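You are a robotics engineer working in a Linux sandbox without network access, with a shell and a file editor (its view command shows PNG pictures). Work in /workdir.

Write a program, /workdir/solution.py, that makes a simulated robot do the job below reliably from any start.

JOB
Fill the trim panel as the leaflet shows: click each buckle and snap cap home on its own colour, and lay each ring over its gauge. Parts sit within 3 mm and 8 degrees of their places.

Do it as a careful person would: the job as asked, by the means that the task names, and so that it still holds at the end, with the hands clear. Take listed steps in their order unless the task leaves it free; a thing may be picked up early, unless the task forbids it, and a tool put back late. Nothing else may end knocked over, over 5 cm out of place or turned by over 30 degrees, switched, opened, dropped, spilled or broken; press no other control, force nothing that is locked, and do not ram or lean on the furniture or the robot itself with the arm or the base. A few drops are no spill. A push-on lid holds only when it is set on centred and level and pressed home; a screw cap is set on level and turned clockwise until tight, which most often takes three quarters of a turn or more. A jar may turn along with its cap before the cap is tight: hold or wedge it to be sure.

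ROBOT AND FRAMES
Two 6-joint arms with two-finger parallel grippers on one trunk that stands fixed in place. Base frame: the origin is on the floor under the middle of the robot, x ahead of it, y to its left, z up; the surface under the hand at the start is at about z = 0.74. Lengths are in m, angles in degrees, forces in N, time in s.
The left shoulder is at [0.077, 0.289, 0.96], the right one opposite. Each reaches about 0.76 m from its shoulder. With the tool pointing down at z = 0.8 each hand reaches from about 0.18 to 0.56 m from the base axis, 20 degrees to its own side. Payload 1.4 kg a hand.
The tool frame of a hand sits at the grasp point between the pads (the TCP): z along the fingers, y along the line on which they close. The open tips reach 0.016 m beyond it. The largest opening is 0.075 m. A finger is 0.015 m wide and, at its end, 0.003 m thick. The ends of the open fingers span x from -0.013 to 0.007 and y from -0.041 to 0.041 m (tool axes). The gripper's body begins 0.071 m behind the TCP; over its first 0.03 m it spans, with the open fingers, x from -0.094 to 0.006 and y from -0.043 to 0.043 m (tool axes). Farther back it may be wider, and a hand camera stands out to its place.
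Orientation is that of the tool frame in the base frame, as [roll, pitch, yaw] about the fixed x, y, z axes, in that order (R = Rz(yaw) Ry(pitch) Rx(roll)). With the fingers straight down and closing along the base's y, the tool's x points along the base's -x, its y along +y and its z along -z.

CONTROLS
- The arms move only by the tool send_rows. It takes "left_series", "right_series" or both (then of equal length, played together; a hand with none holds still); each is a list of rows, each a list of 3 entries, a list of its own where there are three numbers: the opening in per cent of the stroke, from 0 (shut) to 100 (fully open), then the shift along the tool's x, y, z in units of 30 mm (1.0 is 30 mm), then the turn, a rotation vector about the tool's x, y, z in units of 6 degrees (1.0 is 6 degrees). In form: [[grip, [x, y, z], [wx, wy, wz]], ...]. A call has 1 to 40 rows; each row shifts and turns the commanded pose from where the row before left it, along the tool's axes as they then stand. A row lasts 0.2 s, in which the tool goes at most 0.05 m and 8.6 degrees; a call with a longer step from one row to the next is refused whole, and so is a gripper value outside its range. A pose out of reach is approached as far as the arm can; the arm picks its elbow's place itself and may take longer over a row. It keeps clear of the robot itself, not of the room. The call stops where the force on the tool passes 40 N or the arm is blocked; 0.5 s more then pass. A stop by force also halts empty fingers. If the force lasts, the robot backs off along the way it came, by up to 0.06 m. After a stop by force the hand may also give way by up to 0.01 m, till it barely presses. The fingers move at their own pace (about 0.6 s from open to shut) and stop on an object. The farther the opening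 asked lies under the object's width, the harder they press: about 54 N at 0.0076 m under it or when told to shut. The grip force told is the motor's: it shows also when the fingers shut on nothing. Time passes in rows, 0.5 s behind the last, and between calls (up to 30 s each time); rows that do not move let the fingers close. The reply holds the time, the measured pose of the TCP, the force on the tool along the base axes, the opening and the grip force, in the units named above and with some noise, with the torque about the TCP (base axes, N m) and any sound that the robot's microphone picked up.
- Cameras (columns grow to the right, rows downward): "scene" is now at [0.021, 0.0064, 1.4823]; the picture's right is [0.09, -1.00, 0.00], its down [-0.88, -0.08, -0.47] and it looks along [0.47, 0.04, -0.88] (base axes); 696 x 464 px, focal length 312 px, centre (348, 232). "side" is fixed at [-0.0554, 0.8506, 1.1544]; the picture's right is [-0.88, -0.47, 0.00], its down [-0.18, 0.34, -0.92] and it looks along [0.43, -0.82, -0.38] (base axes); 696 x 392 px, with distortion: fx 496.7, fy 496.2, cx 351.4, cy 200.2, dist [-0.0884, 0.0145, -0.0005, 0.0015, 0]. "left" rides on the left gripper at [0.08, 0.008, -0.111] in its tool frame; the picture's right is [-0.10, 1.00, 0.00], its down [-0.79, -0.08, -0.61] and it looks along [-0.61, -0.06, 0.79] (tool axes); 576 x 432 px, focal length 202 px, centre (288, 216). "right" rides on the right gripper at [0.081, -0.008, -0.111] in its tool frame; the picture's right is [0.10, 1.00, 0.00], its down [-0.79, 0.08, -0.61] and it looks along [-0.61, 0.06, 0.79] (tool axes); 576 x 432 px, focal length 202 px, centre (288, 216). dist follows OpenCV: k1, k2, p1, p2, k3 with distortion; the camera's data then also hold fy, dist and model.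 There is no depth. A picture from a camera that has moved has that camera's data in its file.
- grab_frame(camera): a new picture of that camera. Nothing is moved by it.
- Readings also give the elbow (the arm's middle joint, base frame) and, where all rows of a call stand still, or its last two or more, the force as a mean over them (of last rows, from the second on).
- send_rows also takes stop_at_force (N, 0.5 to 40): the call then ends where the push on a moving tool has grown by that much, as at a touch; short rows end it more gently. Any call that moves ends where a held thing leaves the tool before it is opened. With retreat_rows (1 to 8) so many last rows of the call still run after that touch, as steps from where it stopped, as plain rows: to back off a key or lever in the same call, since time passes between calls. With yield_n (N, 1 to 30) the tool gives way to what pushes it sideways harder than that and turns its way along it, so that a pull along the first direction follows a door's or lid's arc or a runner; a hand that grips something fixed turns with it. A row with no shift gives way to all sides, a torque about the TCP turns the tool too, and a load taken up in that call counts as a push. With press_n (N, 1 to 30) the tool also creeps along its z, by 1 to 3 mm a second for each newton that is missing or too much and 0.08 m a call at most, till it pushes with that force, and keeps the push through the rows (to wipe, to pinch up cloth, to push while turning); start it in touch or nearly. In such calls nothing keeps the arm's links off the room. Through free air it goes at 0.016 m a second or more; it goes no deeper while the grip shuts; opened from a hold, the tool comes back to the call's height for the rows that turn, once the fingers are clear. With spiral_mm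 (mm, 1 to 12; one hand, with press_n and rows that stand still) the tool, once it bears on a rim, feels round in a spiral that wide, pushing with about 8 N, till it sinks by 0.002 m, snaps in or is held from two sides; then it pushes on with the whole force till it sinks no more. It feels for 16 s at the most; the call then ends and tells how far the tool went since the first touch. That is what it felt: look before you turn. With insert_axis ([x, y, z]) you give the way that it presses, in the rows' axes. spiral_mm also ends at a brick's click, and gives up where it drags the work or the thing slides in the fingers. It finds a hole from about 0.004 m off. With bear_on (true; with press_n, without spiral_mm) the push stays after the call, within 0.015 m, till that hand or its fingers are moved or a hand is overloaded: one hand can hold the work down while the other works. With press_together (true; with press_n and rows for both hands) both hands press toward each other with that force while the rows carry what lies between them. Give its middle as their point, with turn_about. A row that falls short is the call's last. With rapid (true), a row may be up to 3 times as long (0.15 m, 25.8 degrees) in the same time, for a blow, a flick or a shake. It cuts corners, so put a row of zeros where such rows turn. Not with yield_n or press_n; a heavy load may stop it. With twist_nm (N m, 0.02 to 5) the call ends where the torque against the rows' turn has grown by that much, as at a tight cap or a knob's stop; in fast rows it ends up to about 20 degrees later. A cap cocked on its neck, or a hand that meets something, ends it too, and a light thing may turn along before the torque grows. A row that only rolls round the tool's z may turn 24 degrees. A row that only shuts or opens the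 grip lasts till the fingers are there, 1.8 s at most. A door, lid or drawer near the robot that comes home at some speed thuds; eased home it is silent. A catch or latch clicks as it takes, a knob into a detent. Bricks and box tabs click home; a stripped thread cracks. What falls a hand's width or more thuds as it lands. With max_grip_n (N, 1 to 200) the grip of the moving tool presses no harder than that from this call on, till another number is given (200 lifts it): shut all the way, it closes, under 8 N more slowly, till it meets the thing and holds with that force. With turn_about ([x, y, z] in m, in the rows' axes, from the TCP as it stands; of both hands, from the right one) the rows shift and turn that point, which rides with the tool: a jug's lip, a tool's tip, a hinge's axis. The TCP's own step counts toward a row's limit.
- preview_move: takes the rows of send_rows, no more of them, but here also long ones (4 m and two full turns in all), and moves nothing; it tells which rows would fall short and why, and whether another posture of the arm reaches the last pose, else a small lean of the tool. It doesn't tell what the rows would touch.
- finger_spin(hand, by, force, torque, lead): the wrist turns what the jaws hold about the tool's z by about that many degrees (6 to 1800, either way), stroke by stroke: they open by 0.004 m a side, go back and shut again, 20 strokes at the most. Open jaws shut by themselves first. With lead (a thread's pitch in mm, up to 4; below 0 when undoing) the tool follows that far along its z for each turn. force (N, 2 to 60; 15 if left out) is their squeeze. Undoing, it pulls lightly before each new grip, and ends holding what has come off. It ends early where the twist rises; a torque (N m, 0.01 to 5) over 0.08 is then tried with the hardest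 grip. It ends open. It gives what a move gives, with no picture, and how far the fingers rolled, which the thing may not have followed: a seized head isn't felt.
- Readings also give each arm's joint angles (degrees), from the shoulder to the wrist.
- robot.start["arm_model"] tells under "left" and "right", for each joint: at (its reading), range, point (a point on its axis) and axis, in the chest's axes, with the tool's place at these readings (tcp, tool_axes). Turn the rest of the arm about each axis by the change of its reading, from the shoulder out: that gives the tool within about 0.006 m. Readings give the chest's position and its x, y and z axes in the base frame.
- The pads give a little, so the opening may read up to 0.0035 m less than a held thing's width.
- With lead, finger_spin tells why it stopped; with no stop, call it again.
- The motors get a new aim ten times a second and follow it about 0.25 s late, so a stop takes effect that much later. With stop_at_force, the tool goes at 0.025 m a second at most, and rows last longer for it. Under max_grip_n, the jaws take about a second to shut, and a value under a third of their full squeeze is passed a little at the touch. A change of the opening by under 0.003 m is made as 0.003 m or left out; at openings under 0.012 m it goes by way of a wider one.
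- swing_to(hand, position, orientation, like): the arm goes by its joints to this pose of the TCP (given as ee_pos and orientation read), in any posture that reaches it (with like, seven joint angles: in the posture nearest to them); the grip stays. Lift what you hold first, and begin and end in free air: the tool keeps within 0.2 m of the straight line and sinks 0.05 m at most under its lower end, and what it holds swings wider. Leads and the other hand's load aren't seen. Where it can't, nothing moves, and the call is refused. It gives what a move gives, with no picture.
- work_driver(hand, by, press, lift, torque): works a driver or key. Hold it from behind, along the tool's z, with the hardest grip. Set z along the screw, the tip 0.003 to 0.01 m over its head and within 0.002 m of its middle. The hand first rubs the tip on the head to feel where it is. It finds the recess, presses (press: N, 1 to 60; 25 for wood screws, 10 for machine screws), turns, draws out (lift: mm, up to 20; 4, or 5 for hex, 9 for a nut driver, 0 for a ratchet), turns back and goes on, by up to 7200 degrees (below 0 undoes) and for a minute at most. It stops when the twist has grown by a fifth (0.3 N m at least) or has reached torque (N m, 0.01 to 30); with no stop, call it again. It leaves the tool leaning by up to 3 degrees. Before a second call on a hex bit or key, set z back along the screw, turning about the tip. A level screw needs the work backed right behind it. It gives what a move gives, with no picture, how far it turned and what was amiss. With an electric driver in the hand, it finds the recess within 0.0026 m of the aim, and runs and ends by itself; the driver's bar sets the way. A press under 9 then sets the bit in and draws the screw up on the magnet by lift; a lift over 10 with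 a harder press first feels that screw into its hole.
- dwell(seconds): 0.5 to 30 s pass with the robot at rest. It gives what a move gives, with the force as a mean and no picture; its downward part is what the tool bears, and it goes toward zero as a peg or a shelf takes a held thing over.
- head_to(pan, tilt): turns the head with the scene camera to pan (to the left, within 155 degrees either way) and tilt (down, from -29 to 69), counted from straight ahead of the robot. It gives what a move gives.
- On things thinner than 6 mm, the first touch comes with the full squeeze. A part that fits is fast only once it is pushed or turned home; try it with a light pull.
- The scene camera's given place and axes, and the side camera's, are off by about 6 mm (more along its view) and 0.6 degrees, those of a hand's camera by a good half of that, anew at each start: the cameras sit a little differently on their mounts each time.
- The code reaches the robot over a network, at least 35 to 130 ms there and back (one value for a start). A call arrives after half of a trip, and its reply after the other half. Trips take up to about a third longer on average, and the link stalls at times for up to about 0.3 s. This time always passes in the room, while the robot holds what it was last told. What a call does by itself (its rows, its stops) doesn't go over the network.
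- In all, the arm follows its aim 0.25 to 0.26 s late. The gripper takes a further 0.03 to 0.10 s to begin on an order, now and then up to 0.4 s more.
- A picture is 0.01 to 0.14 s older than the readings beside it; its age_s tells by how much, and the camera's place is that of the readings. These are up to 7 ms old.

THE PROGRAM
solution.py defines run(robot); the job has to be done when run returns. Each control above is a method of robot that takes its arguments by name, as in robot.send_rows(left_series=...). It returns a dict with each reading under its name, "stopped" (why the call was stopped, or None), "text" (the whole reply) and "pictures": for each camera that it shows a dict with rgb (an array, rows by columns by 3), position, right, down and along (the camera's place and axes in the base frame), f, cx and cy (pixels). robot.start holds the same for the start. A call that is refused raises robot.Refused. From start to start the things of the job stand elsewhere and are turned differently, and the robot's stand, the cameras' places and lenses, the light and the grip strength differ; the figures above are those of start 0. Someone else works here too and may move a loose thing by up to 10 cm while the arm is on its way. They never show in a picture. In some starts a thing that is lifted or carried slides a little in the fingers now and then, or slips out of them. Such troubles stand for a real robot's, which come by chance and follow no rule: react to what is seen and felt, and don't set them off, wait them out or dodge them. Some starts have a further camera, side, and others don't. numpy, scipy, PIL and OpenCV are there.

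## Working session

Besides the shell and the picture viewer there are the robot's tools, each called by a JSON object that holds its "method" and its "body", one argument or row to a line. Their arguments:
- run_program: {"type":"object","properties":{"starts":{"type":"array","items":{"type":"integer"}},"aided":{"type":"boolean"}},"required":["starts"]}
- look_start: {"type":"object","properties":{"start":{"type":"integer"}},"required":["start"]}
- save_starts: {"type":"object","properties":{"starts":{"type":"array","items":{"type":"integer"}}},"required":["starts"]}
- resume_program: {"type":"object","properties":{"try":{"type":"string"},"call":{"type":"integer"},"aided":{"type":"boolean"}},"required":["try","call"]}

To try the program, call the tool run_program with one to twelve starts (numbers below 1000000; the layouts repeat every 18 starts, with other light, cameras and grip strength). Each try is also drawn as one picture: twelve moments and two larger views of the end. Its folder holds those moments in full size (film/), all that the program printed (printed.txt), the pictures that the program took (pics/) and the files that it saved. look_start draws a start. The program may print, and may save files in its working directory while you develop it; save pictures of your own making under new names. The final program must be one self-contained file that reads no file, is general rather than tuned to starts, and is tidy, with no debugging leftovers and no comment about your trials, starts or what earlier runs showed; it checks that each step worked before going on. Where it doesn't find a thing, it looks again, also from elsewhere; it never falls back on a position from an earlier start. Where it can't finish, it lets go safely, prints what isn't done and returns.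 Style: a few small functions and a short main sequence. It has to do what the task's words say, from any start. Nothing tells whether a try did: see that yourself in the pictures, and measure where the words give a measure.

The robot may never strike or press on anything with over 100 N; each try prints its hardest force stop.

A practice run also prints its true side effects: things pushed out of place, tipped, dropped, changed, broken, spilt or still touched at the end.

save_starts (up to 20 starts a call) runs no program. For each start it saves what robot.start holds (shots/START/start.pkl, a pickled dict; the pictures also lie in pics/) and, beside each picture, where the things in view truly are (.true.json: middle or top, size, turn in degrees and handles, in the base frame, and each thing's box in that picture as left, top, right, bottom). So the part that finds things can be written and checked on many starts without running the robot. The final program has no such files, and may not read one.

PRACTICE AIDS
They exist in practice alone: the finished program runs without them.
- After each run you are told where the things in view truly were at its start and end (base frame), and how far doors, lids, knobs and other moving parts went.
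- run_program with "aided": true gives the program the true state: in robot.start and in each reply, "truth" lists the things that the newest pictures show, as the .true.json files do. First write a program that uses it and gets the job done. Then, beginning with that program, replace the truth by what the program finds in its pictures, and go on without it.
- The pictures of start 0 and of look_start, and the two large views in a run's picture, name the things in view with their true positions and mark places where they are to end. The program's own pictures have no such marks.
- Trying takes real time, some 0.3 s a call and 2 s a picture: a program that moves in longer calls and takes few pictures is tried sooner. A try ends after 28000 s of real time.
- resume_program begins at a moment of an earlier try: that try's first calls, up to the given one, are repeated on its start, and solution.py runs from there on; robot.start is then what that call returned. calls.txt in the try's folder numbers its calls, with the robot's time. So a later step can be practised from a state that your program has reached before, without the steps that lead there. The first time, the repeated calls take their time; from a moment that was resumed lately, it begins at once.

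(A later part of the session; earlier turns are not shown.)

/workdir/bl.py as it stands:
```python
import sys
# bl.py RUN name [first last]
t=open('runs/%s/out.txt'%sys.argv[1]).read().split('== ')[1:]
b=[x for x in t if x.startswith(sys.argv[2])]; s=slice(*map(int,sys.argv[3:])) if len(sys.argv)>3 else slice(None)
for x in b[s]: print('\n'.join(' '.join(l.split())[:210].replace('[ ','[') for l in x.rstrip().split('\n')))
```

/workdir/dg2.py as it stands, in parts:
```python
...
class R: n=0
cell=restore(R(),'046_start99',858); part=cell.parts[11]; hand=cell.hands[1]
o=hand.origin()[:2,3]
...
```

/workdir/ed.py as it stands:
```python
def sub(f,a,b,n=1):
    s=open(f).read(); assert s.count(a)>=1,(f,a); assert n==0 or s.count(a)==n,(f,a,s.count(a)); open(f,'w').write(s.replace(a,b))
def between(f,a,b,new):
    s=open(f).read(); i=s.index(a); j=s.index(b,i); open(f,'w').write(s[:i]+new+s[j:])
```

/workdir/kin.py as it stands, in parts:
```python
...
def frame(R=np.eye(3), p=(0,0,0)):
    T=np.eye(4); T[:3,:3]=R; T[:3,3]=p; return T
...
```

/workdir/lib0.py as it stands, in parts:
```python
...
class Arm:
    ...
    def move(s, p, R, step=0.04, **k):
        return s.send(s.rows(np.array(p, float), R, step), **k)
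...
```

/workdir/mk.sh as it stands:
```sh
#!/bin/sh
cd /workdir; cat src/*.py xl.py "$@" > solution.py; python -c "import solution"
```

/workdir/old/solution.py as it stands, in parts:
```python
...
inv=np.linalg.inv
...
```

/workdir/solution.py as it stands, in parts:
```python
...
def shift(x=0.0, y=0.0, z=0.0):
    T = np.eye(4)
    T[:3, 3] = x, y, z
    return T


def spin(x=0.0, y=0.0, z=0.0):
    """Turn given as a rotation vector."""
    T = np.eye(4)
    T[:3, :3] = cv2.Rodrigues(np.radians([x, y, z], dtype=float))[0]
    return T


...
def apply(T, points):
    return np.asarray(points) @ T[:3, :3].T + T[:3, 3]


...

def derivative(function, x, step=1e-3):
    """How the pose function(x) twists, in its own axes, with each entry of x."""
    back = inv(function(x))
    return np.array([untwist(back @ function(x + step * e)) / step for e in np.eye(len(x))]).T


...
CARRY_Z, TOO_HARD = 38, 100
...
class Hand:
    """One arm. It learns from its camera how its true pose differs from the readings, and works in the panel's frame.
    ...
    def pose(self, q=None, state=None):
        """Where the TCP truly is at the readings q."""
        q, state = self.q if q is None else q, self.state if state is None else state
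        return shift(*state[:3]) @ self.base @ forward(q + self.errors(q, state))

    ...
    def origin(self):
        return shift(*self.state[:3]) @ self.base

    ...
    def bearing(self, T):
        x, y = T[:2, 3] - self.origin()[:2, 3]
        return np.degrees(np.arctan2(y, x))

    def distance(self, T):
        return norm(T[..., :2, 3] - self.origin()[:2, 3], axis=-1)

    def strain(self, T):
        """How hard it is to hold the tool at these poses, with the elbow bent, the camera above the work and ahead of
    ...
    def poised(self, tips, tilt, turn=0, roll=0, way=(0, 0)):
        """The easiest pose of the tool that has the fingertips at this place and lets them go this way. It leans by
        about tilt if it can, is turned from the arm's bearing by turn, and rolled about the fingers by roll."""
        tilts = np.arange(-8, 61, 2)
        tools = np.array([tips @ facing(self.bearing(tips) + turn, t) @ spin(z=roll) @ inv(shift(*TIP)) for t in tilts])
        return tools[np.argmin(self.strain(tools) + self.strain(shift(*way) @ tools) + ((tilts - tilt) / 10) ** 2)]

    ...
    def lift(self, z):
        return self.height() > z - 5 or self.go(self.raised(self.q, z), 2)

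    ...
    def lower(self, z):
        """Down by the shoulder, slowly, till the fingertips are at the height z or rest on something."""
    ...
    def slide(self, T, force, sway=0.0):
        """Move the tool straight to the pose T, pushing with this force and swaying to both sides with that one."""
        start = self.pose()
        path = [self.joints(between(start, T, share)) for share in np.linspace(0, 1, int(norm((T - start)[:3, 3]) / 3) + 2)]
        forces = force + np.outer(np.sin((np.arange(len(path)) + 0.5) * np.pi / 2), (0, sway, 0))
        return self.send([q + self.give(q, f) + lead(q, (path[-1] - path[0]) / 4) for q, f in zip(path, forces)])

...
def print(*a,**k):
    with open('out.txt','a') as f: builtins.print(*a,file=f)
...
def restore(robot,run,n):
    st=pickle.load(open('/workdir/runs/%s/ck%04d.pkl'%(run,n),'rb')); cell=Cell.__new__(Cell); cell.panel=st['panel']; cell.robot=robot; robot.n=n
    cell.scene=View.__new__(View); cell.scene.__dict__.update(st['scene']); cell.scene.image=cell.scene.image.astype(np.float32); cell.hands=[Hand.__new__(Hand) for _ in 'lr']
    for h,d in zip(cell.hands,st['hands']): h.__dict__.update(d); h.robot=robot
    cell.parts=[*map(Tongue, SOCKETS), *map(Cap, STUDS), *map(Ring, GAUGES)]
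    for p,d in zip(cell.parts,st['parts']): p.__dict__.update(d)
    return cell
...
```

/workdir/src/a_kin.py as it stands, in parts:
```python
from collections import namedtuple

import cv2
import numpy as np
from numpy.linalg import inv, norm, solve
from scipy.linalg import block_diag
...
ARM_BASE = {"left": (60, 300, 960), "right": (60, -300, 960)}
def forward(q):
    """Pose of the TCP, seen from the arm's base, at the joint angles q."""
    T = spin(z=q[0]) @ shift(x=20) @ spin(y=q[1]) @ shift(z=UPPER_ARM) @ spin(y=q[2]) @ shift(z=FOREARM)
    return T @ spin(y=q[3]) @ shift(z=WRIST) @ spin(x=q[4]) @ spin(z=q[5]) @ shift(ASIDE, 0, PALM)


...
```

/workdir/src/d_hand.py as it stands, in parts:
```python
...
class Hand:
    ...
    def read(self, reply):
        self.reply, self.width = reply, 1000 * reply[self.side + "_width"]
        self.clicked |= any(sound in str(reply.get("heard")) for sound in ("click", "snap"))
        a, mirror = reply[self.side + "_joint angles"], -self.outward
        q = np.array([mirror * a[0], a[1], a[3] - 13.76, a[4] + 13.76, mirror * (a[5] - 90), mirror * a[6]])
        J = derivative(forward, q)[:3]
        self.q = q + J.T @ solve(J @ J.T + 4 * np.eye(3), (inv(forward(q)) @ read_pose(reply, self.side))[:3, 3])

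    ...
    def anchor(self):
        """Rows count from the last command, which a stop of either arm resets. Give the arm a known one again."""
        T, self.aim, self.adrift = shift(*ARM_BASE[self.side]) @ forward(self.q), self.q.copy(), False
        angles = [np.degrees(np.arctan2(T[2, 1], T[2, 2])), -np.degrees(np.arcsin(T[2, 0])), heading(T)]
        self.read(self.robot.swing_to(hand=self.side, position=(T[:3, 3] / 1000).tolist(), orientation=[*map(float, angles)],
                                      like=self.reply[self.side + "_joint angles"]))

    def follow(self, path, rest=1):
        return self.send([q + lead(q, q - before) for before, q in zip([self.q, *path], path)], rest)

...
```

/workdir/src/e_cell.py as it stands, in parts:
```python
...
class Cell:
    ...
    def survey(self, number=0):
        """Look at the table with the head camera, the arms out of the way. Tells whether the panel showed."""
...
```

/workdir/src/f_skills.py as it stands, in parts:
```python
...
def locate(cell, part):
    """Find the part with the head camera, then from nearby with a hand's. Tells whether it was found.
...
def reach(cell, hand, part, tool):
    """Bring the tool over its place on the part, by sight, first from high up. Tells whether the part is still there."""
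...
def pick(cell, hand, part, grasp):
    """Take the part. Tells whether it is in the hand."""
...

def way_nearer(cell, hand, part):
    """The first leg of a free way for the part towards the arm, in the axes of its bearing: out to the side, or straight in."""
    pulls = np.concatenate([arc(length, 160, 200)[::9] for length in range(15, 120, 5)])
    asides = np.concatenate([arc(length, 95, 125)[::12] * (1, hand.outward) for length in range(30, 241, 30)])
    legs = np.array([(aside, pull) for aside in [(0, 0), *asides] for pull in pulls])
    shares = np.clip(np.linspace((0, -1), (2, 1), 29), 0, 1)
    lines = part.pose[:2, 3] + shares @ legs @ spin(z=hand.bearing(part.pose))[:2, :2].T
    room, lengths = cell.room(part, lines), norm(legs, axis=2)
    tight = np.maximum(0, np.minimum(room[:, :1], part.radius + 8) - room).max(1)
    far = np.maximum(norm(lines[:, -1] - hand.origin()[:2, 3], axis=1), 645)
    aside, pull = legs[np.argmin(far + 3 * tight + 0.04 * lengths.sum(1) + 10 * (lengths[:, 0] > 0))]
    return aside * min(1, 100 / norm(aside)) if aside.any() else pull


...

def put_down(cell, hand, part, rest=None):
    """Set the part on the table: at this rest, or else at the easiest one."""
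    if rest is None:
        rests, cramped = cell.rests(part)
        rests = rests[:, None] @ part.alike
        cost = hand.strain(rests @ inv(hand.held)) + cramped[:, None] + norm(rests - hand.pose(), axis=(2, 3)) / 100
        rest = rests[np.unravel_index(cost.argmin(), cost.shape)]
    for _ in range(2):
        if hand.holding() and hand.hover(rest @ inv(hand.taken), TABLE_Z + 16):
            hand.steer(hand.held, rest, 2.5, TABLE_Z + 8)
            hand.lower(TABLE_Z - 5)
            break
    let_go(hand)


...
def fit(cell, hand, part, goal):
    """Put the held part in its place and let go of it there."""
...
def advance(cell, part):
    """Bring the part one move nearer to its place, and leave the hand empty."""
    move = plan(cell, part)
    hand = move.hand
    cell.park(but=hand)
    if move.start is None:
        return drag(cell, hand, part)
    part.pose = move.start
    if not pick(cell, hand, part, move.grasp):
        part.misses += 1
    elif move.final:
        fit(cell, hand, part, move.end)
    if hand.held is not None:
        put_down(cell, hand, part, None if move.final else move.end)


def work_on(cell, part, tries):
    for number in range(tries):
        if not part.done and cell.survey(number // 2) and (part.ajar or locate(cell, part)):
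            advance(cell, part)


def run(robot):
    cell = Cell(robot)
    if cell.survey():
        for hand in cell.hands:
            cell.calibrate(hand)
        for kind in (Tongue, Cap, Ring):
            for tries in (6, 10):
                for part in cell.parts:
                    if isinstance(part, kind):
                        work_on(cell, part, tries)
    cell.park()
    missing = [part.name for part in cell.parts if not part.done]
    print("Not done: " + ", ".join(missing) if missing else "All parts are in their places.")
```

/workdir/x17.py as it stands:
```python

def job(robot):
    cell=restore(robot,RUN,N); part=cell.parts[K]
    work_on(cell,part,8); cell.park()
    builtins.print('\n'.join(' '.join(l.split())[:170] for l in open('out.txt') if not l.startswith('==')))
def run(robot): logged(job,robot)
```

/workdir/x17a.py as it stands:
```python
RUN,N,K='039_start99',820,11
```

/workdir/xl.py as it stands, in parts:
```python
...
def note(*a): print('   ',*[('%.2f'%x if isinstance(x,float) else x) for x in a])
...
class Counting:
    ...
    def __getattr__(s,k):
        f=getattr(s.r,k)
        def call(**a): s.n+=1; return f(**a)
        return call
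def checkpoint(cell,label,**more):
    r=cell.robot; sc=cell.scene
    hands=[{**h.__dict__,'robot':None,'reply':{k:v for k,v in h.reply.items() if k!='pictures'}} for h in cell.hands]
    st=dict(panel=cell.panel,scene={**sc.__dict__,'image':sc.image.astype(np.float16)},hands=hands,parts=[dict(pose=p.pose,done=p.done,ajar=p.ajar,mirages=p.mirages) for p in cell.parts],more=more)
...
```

```bash
cd /workdir && python bl.py 039_start99 "white cap" | cut -c1-170 | head -50; for r in 044 045; do echo $r; grep -A4 "white cap" runs/${r}_start99/out.txt | grep dragged | cut -c1-170; done; grep -h -B2 -A3 "dragged" runs/039_start{90,91,92,93,94,95,96,97,98,100,101}/out.txt | cut -c1-170
```

```text
white cap call 820
locate True [160.3 -68. -8. -0. ] 147:94/100,46,39,100 82/34/33 76/25/20
plan right cost 1261 tilt 50 DRAG
dragged from [160.6 -67.7 -8. -0. ] 148:18/100 149:14/100 150:11/100 151:12/100
white cap call 846
locate True [148.3 -74.2 -8. 0. ] 152:96/96,39,46,50,96 80/35/34 81/23/23
plan right cost 899 tilt 50 DRAG
dragged from [147. -75. -8. -0.] 153:31/100 154:29/100 155:27/95 156:28/100
white cap call 870
locate True [132.4 -78.7 -8. 0. ] 157:94/64,67,53,45,60 80/35/35 78/47/32
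plan right cost 161 tilt 50 DRAG
dragged from [131.4 -79.4 -8. -0. ] 158:46/89 159:36/92 160:38/96
white cap call 893
locate True [129.2 -80.2 -8. 0. ] 161:96/64,57,45,39,64 79/39/37 72/50/32
plan right cost 147 tilt 50 DRAG
dragged from [127.9 -80.8 -8. 0. ] 162:47/82 163:28/57 164:37/63 165:35/61
white cap call 921
locate True [129.1 -85.7 -8. 0. ] 166:96/50,50,46,42,50 80/38/34 74/51/36
plan right cost 143 tilt 50 DRAG
dragged from [127.7 -86.5 -8. 0. ] 167:47/82 168:29/52
white cap call 936
locate True [128.9 -85.9 -8. 0. ] 169:95/50,50,50,42,50 81/39/33 74/51/31
plan right cost 142 tilt 50 DRAG
dragged from [127.8 -86.4 -8. 0. ] 170:46/78 171:39/78 172:37/75
white cap call 959
locate True [129. -87.1 -8. 0. ] 173:96/50,50,40,35,50 76/35/33 75/50/29
plan right cost 141 tilt 50 DRAG
dragged from [127.8 -87.5 -8. 0. ] 174:48/82 175:29/50
white cap call 974
locate True [129.2 -87.1 -8. 0. ] 176:97/50,46,34,46,50 75/36/32 75/50/28
plan right cost 141 tilt 50 DRAG
dragged from [127.9 -87.4 -8. 0. ] 177:43/82 178:31/58 179:32/68
white cap call 1001
locate True [128.8 -88.4 -8. 0. ] 180:96/50,50,37,42,50 77/42/36 75/50/29
plan right cost 74 tilt 48 [-161. -200. -8. 0.]
pick False w 35.0/19.5 181:45/53
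white cap call 1012
locate True [128.9 -88.4 -8. -0. ] 182:96/50,50,46,45,50 76/42/37 72/49/29
plan right cost 141 tilt 50 DRAG
dragged from [127.8 -88.7 -8. -0. ] 183:46/78 184:28/64 185:46/75
white cap call 1040
locate True [129.1 -89.9 -8. -0. ] 186:96/50,50,45,42,50 78/36/34 72/50/30
plan right cost 140 tilt 50 DRAG
dragged from [127.9 -90.5 -8. 0. ] 187:48/82 188:38/71
white cap call 1058
locate True [128.7 -91.4 -8. -0. ] 189:95/50,50,39,45,50 78/36/35 74/51/30
plan right cost 70 tilt 48 [-161. -200. -8. 0.]
pick False w 34.7/19.5 190:56/53
white cap call 1069
locate True [128.5 -91.3 -8. -0. ] 191:97/50,50,45,43,50 78/34/34 74/52/31
044
045
    dragged from [159.2 -67.1  -8.   -0. ] 1:27/100 2:26/92 3:24/92 [158.9 -53.   -4.8] [ 165.5 -125.5   -6.3]
    dragged from [ 172.9 -132.9   -8.     0. ] 5:24/100 6:19/96 7:20/96 [ 173.8 -119.    -1.8] [ 173.7 -194.1   -2.8]
    dragged from [ 186.3 -196.2   -8.     0. ] 9:9/100 10:4/96 11:7/92 [ 186.5 -182.7   -8. ] [ 184.2 -204.1   -8.9]
    dragged from [ 190.4 -216.    -8.    -0. ] 13:3/100 14:5/100 15:5/96 [ 190.1 -202.9   -6.1] [ 187.  -209.5   -8.3]
    dragged from [ 192.4 -219.    -8.    -0. ] 17:4/100 18:4/100 19:4/100 20:2/92 [ 191.5 -205.2   -8.6] [ 188.5 -218.    -9.7]
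    dragged from [ 195.8 -227.4   -8.    -0. ] 22:4/96 23:3/100 24:3/100 25:3/92 [ 197.8 -213.    -3.5] [ 191.5 -234.9   -2.2]
    dragged from [ 195.8 -243.1   -8.     0. ] 27:0/0 [ 204.8 -231.9   36.9] [ 202.6 -232.1   29.8]
    dragged from [ 195.7 -243.1   -8.    -0. ]  [  45.4 -228.8   63.4] [  43.2 -233.2   52.4]
    locate True [158.9  95.1  -8.   -0. ] 79:96/100,100,100 79/31 60/36
    plan right cost 722 tilt 50 DRAG
    dragged from [157.8  95.6  -8.   -0. ] 80:18/100 81:10/88 82:10/94 83:10/89
== blue cap call 525
    locate True [146.2  84.8  -8.   -0. ] 84:96/100,100,42,100 81/32 61/30/26
    plan right cost 142 tilt 50 DRAG
    dragged from [144.1  85.7  -8.   -0. ] 85:23/100 86:18/100 87:18/100
== blue cap call 549
    locate True [138.2  79.2  -8.   -0. ] 88:95/96,50,96 80/32/17 64/44
    plan right cost 21 tilt 48 [-161. -200.   -8.    0.]
```

```bash
cd /workdir && cat > e5.py <<'EOF'
from ed import *
between('src/f_skills.py','def way_nearer(','def put_down(','''def pusher(hand, part, angle):
    """The tool's pose from which the shut fingertips move the part this way, counted outwards from the arm's bearing.
    The hand lies on its side, as it reaches farther so. It pulls with a finger's back and pushes aside with its edge."""
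    pull = angle > 150
    turn = hand.outward * (angle - (180 if pull else 90))
    axes = spin(z=hand.bearing(part.pose) + turn)
    behind = (part.outline @ (inv(axes) @ part.pose)[1, :2] * -hand.outward).max() + part.wire / 2 + 5
    x, y = (part.hook, 6) if pull else (5, -behind)
    tips = shift(*part.pose[:3, 3] + apply(axes, (x, y * hand.outward, part.height - 1)))
    return hand.poised(tips, 42, turn, 90 * hand.outward)


def drag(cell, hand, part):
    """Move a part that lies too far for a grasp along the first leg of a free way towards the arm."""
    angles = np.r_[90:130:5, 160:201:10]
    tools = np.array([pusher(hand, part, angle) for angle in angles])
    ways = np.array([spin(z=hand.bearing(part.pose) + hand.outward * angle)[:2, 0] for angle in angles])
    firsts = [(i, length) for i in range(len(angles)) for length in (20, 30, 45, 60, 80, 120, 180, 240)]
    legs = np.array([[(ways[i] * length, way * pull) for way in ways[-5::2] for pull in (0, 40, 80)] for i, length in firsts])
    lines = part.pose[:2, 3] + np.clip(np.linspace((0, -1), (2, 1), 29), 0, 1) @ legs.reshape(-1, 2, 2)
    room, far = cell.room(part, lines), norm(lines[:, [14, -1]] - hand.origin()[:2, 3], axis=2)
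    tight = np.maximum(0, np.minimum(room[:, :1], part.radius + 8) - room).max(1)
    cost = (np.maximum(far, 660) @ (0.2, 1) + 3 * tight).reshape(len(firsts), -1).min(1)
    i, length = firsts[np.argmin(cost + [hand.strain(tools[i]) + 0.04 * length + 10 * (angles[i] < 150) for i, length in firsts])]
    hand.opening = 0
    if reach(cell, hand, part, inv(part.pose) @ tools[i]):
        hand.lower(part.pose[2, 3] + 3)
        hand.slide(shift(*ways[i] * (min(length, 90) + 5)) @ hand.pose(), (0, 0, -0.5))
    hand.lift(CARRY_Z)


''')
EOF
python e5.py; cat ed.py; grep -n "def put_down" src/f_skills.py; ./mk.sh; cat > dg.py <<'EOF'
import solution as S
from solution import *
class R: n=0
cell=restore(R(),'046_start99',822); part=cell.parts[11]; hand=cell.hands[1]
S.reach=lambda *a:True
Hand.lower=lambda *a:None; Hand.lift=lambda *a:None
def sl(h,T,f):
    d=(T-h.pose())[:2,3]; print(part.pose[:2,3],'%.0f'%h.distance(part.pose),'->',d,'len %.0f'%norm(d),'angle %.0f'%(np.degrees(np.arctan2(d[1],d[0]))-h.bearing(part.pose))); part.pose=shift(*d*(1-5/norm(d)))@part.pose
Hand.slide=sl
for st in ((160,-68),(129,-88),(160,0),(170,-260)):
    part.pose=shift(*st,-8); print()
    for _ in range(6):
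        if hand.distance(part.pose)<680 and abs(part.pose[0,3])>135 or hand.distance(part.pose)<665: break
        S.drag.__closure__[[type(c.cell_contents).__name__=='function' and c.cell_contents.__name__=='drag' for c in S.drag.__closure__].index(True)].cell_contents(cell,hand,part)
    print('end',part.pose[:2,3],hand.distance(part.pose))
EOF
python dg.py
```

```text
def sub(f,a,b,n=1):
    s=open(f).read(); assert s.count(a)>=1,(f,a); assert n==0 or s.count(a)==n,(f,a,s.count(a)); open(f,'w').write(s.replace(a,b))
def between(f,a,b,new):
    s=open(f).read(); i=s.index(a); j=s.index(b,i); open(f,'w').write(s[:i]+new+s[j:])
112:def put_down(cell, hand, part, rest=None):

[160. -68.] 724 -> [  9.2 -94.5] len 95 angle -95
[ 168.7 -157.6] 722 -> [  3.9 -64.9] len 65 angle -90
[ 172.4 -217.5] 725 -> [-24.7  -3.8] len 25 angle -170
[ 152.6 -220.5] 705 -> [ -0.7 -25. ] len 25 angle -90
[ 152.  -240.5] 705 -> [-49.6  -5.9] len 50 angle -170
end [ 107.4 -245.8] 660.9568098502974

[129. -88.] 690 -> [-34.5  -5.7] len 35 angle -180
end [ 99.4 -92.9] 660.3956895158994

[160.   0.] 740 -> [  6.8 -24.1] len 25 angle -90
[165.4 -19.2] 740 -> [  6.1 -24.2] len 25 angle -90
[170.3 -38.6] 740 -> [  5.5 -24.4] len 25 angle -90
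[174.7 -58.1] 741 -> [ 18.3 -93.2] len 95 angle -90
[ 192.1 -146.5] 746 -> [  6.2 -84.8] len 85 angle -90
[ 197.9 -226.2] 750 -> [ -0.8 -25. ] len 25 angle -90
end [ 197.3 -246.2] 750.7101479020084

[ 170. -260.] 724 -> [-84.6  -7.9] len 85 angle -170
end [  90.3 -267.4] 645.8576338171698
```

```bash
cd /workdir && cat > e5.py <<'EOF'
from ed import *
sub('src/f_skills.py','''    tight = np.maximum(0, np.minimum(room[:, :1], part.radius + 8) - room).max(1)
''','''    tight = (np.minimum(room[:, :1], part.radius + 8) - np.where(room > 2, room, -20)).clip(0).max(1)
''')
EOF
python e5.py; ./mk.sh; python dg.py;  ./mk.sh x17.py x17a.py
```

```text
[160. -68.] 724 -> [  9.2 -94.5] len 95 angle -95
[ 168.7 -157.6] 722 -> [  3.9 -64.9] len 65 angle -90
[ 172.4 -217.5] 725 -> [-24.7  -3.8] len 25 angle -170
[ 152.6 -220.5] 705 -> [ -0.7 -25. ] len 25 angle -90
[ 152.  -240.5] 705 -> [-49.6  -5.9] len 50 angle -170
end [ 107.4 -245.8] 660.9568098502974

[129. -88.] 690 -> [ 15.5 -93.7] len 95 angle -90
[ 143.7 -176.8] 696 -> [  2.3 -65. ] len 65 angle -90
[ 145.8 -236.8] 699 -> [-49.6  -6.2] len 50 angle -170
end [ 101.2 -242.3] 654.5480182396136

[160.   0.] 740 -> [  9.5 -33.7] len 35 angle -90
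[168.1 -28.9] 741 -> [  5.8 -24.3] len 25 angle -90
[172.8 -48.3] 741 -> [ 19.6 -93. ] len 95 angle -90
[ 191.3 -136.4] 746 -> [  7.4 -84.7] len 85 angle -90
[ 198.3 -216.1] 751 -> [ -0.5 -25. ] len 25 angle -90
[ 197.9 -236.1] 751 -> [ -1.2 -25. ] len 25 angle -90
end [ 196.9 -256.1] 751.0430920813103

[ 170. -260.] 724 -> [-84.6  -7.9] len 85 angle -170
end [  90.3 -267.4] 645.8576338171698
```

{"method": "resume_program", "body": {
  "try": "039_start99",
  "call": 820,
  "aided": true
}}

```text
start 99: the program ran to its end; ended at 1560 s after 156 calls; force stops 0; side effects: none; picture: runs/047_start99/film.png
truly, at the start (base frame, m): round ring middle [0.529, -0.491, 0.757], turned -110.0 degrees; d-shaped ring middle [0.48, -0.38, 0.757], turned -110.0 degrees; square ring middle [0.636, -0.436, 0.757], turned -110.0 degrees; triangle ring middle [0.455, -0.465, 0.757], turned -110.0 degrees; oval ring middle [0.558, -0.408, 0.757], turned -110.0 degrees; buckle tongue middle [0.559, 0.247, 0.746], turned -68.0 degrees; buckle tongue middle [0.467, 0.203, 0.746], turned -105.0 degrees; buckle tongue middle [0.619, 0.178, 0.746], turned -112.0 degrees; buckle tongue middle [0.712, 0.183, 0.746], turned -93.0 degrees; buckle tongue middle [0.449, 0.287, 0.746], turned -88.0 degrees; buckle tongue middle [0.547, 0.185, 0.746], turned -93.0 degrees; snap cap middle [0.438, 0.018, 0.745], turned 46.0 degrees; snap cap middle [0.587, 0.392, 0.745], turned -171.0 degrees; snap cap middle [0.437, -0.191, 0.745], turned 89.0 degrees; snap cap middle [0.426, -0.05, 0.745], turned 67.0 degrees; snap cap middle [0.418, 0.118, 0.745], turned 81.0 degrees
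truly, at the end (base frame, m): round ring middle [0.529, -0.491, 0.757], turned -110.0 degrees; d-shaped ring middle [0.48, -0.38, 0.757], turned -110.0 degrees; square ring middle [0.636, -0.436, 0.757], turned -110.0 degrees; triangle ring middle [0.455, -0.465, 0.757], turned -110.0 degrees; oval ring middle [0.558, -0.408, 0.757], turned -110.0 degrees; buckle tongue middle [0.512, 0.065, 0.754], turned -90.0 degrees; buckle tongue middle [0.512, -0.001, 0.754], turned -90.0 degrees; buckle tongue middle [0.512, -0.067, 0.754], turned -90.0 degrees; buckle tongue middle [0.422, -0.114, 0.746], turned -120.0 degrees; buckle tongue middle [0.512, -0.199, 0.754], turned -90.0 degrees; buckle tongue middle [0.512, -0.265, 0.754], turned -90.0 degrees; snap cap middle [0.613, 0.065, 0.756], turned 46.0 degrees; snap cap middle [0.613, -0.001, 0.756], turned 142.0 degrees; snap cap middle [0.613, -0.067, 0.756], turned 89.0 degrees; snap cap middle [0.613, -0.133, 0.756], turned 51.0 degrees; snap cap middle [0.613, -0.199, 0.756], turned 48.0 degrees
locate True [160. -68.1 -8. -0. ] 0:95/100,53,39,100 82/36/34 81/27/21
plan right cost 1252 tilt 50 DRAG
dragged from [160. -67. -8. -0.] 1:27/100 2:16/100 3:22/100 4:20/96 [161.8 -52.9 -5.3] [ 173.2 -135.7 -4.1]
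locate True [ 163.4 -145.5 -8. 0. ] 5:96/100,53,35,23,100 80/34/33 80/26/22
plan right cost 1071 tilt 50 DRAG
dragged from [ 162.3 -145.3 -8. 0. ] 6:32/100 7:23/100 8:21/100 9:22/100 [ 164.2 -131. -5.1] [ 172.5 -210.1 -4.3]
locate True [ 165.7 -219.5 -8. 0. ] 10:95/100,25,35,32,100 81/33/33 80/29/18
plan right cost 1070 tilt 50 DRAG
dragged from [ 164.8 -220.2 -8. -0. ] 11:5/100 12:1/100 13:0/100 [ 179.8 -224.1 0.1] [ 157.1 -224.4 -0.1]
locate True [ 147.8 -220. -8. -0. ] 14:93/100,58,57,53,100 81/34/32 83/30/19
plan right cost 226 tilt 50 DRAG
dragged from [ 146.9 -220. -8. 0. ] 15:20/100 16:4/95 17:9/92 [ 149.9 -205.6 -6.6] [ 149.7 -227.9 -7.3]
locate True [ 148.6 -238.5 -8. 0. ] 18:88/100,46,50,46,100 80/40/34 82/25/19
plan right cost 293 tilt 50 DRAG
dragged from [ 147. -238.5 -8. -0. ] 19:6/100 20:0/100 [ 161.6 -242.4 -0.1] [ 113. -247.8 0.2]
locate True [ 105.3 -241. -8. 0. ] 21:88/89,46,0,32,92 82/40/34 82/43/32
plan right cost 17 tilt 42 final
pick True w 18.4/19.5 [0.6 0. 3. 0. 0.4 0. ] 22:44/100 23:61/89 24:58/100
lined True w 18.4 slip [ 1.1 -0.1 -0.4 -0. 3.6 -0. ] q2 74 aim [-0.1 -0.4 -0. -0. 3.7 0.1] 25:96/85 26:91/100 27:89/100 28:87/100 T[613, -199, 756] y48.0 t0
lower [-1.6 0.3 -0.2 -0. 4.1 0.2] tip 4.2
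STOPPED 968 stopped in row 4 (right hand): the arm was blocked (hand on something outside); the commanded pose is now the
STOPPED 969 stopped in row 7 (right hand): the arm was blocked (hand on something outside); the commanded pose is now the
press False 4 [-1.1 1.9 -3.2 0.1 3. 0.4] tip 1.2
```

View /workdir/runs/047_start99/film.png

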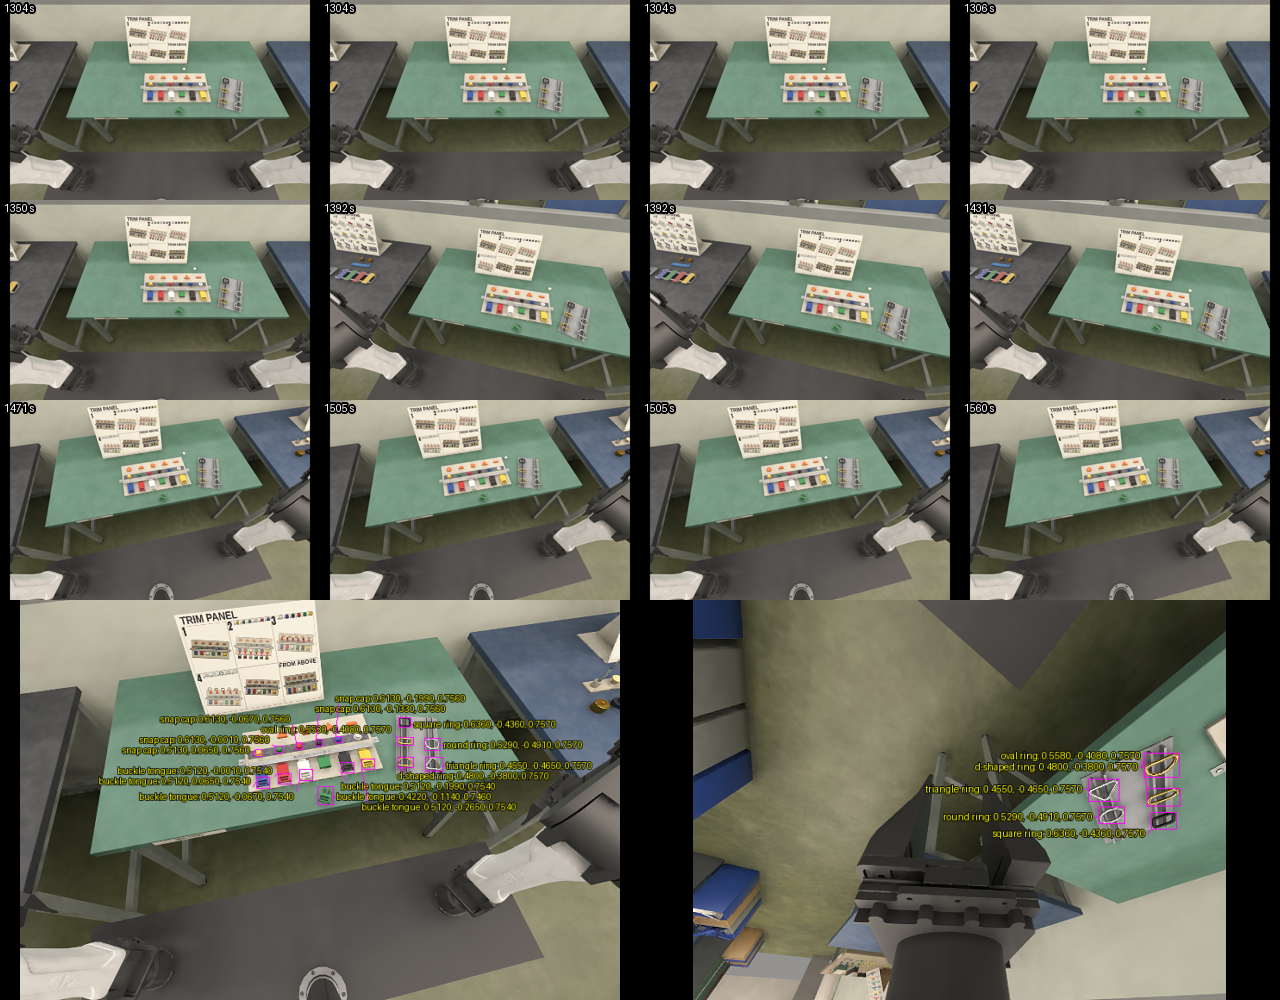

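```bash
cd /workdir && cat > e5.py <<'EOF'
from ed import *
sub('src/a_kin.py','''from collections import namedtuple
''','''"""Fills the trim panel: first the buckles, then the snap caps, then the rings.

The head camera finds the panel and the parts. The hand cameras, laid on an edge model of the panel, tell where the
soft arms truly are. Lengths are in mm and angles in degrees; poses are 4 x 4 matrices in the panel's frame.
"""
from collections import namedtuple
from contextlib import suppress
''')
sub('src/a_kin.py','from numpy.linalg import inv, norm, solve','from numpy.linalg import LinAlgError, inv, norm, solve')
between('src/d_hand.py','        T, self.aim, self.adrift = shift(*ARM_BASE','    def follow','''        T = shift(*ARM_BASE[self.side]) @ forward(self.q)
        angles = np.degrees([np.arctan2(T[2, 1], T[2, 2]), -np.arcsin(T[2, 0]), np.arctan2(T[1, 0], T[0, 0])])
        with suppress(self.robot.Refused):
            reply = self.robot.swing_to(hand=self.side, position=(T[:3, 3] / 1000).tolist(), orientation=angles.tolist(),
                                        like=self.reply[self.side + "_joint angles"])
            self.aim, self.adrift = self.q, False
            self.read(reply)

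''')
between('src/f_skills.py','    part.pose = move.start\n','def run(','''    part.pose = move.start
    try:
        if not pick(cell, hand, part, move.grasp):
            part.misses += 1
        elif move.final:
            fit(cell, hand, part, move.end)
    finally:
        if hand.held is not None:
            put_down(cell, hand, part, None if move.final else move.end)


def work_on(cell, part, tries):
    for number in range(tries):
        with suppress(cell.robot.Refused, LinAlgError):
            if not part.done and cell.survey(number // 2) and (part.ajar or locate(cell, part)):
                advance(cell, part)


''')
sub('xl.py','''        def call(**a): s.n+=1; return f(**a)
''','''        def call(**a):
            s.n+=1
            try: return f(**a)
            except s.r.Refused as e: note('REFUSED',s.n,k,str(e)[:150]); raise
''')
EOF
python e5.py; ./mk.sh; mkdir -p old/src_v5; cp src/*.py old/src_v5/
```

```text
(no output)
```

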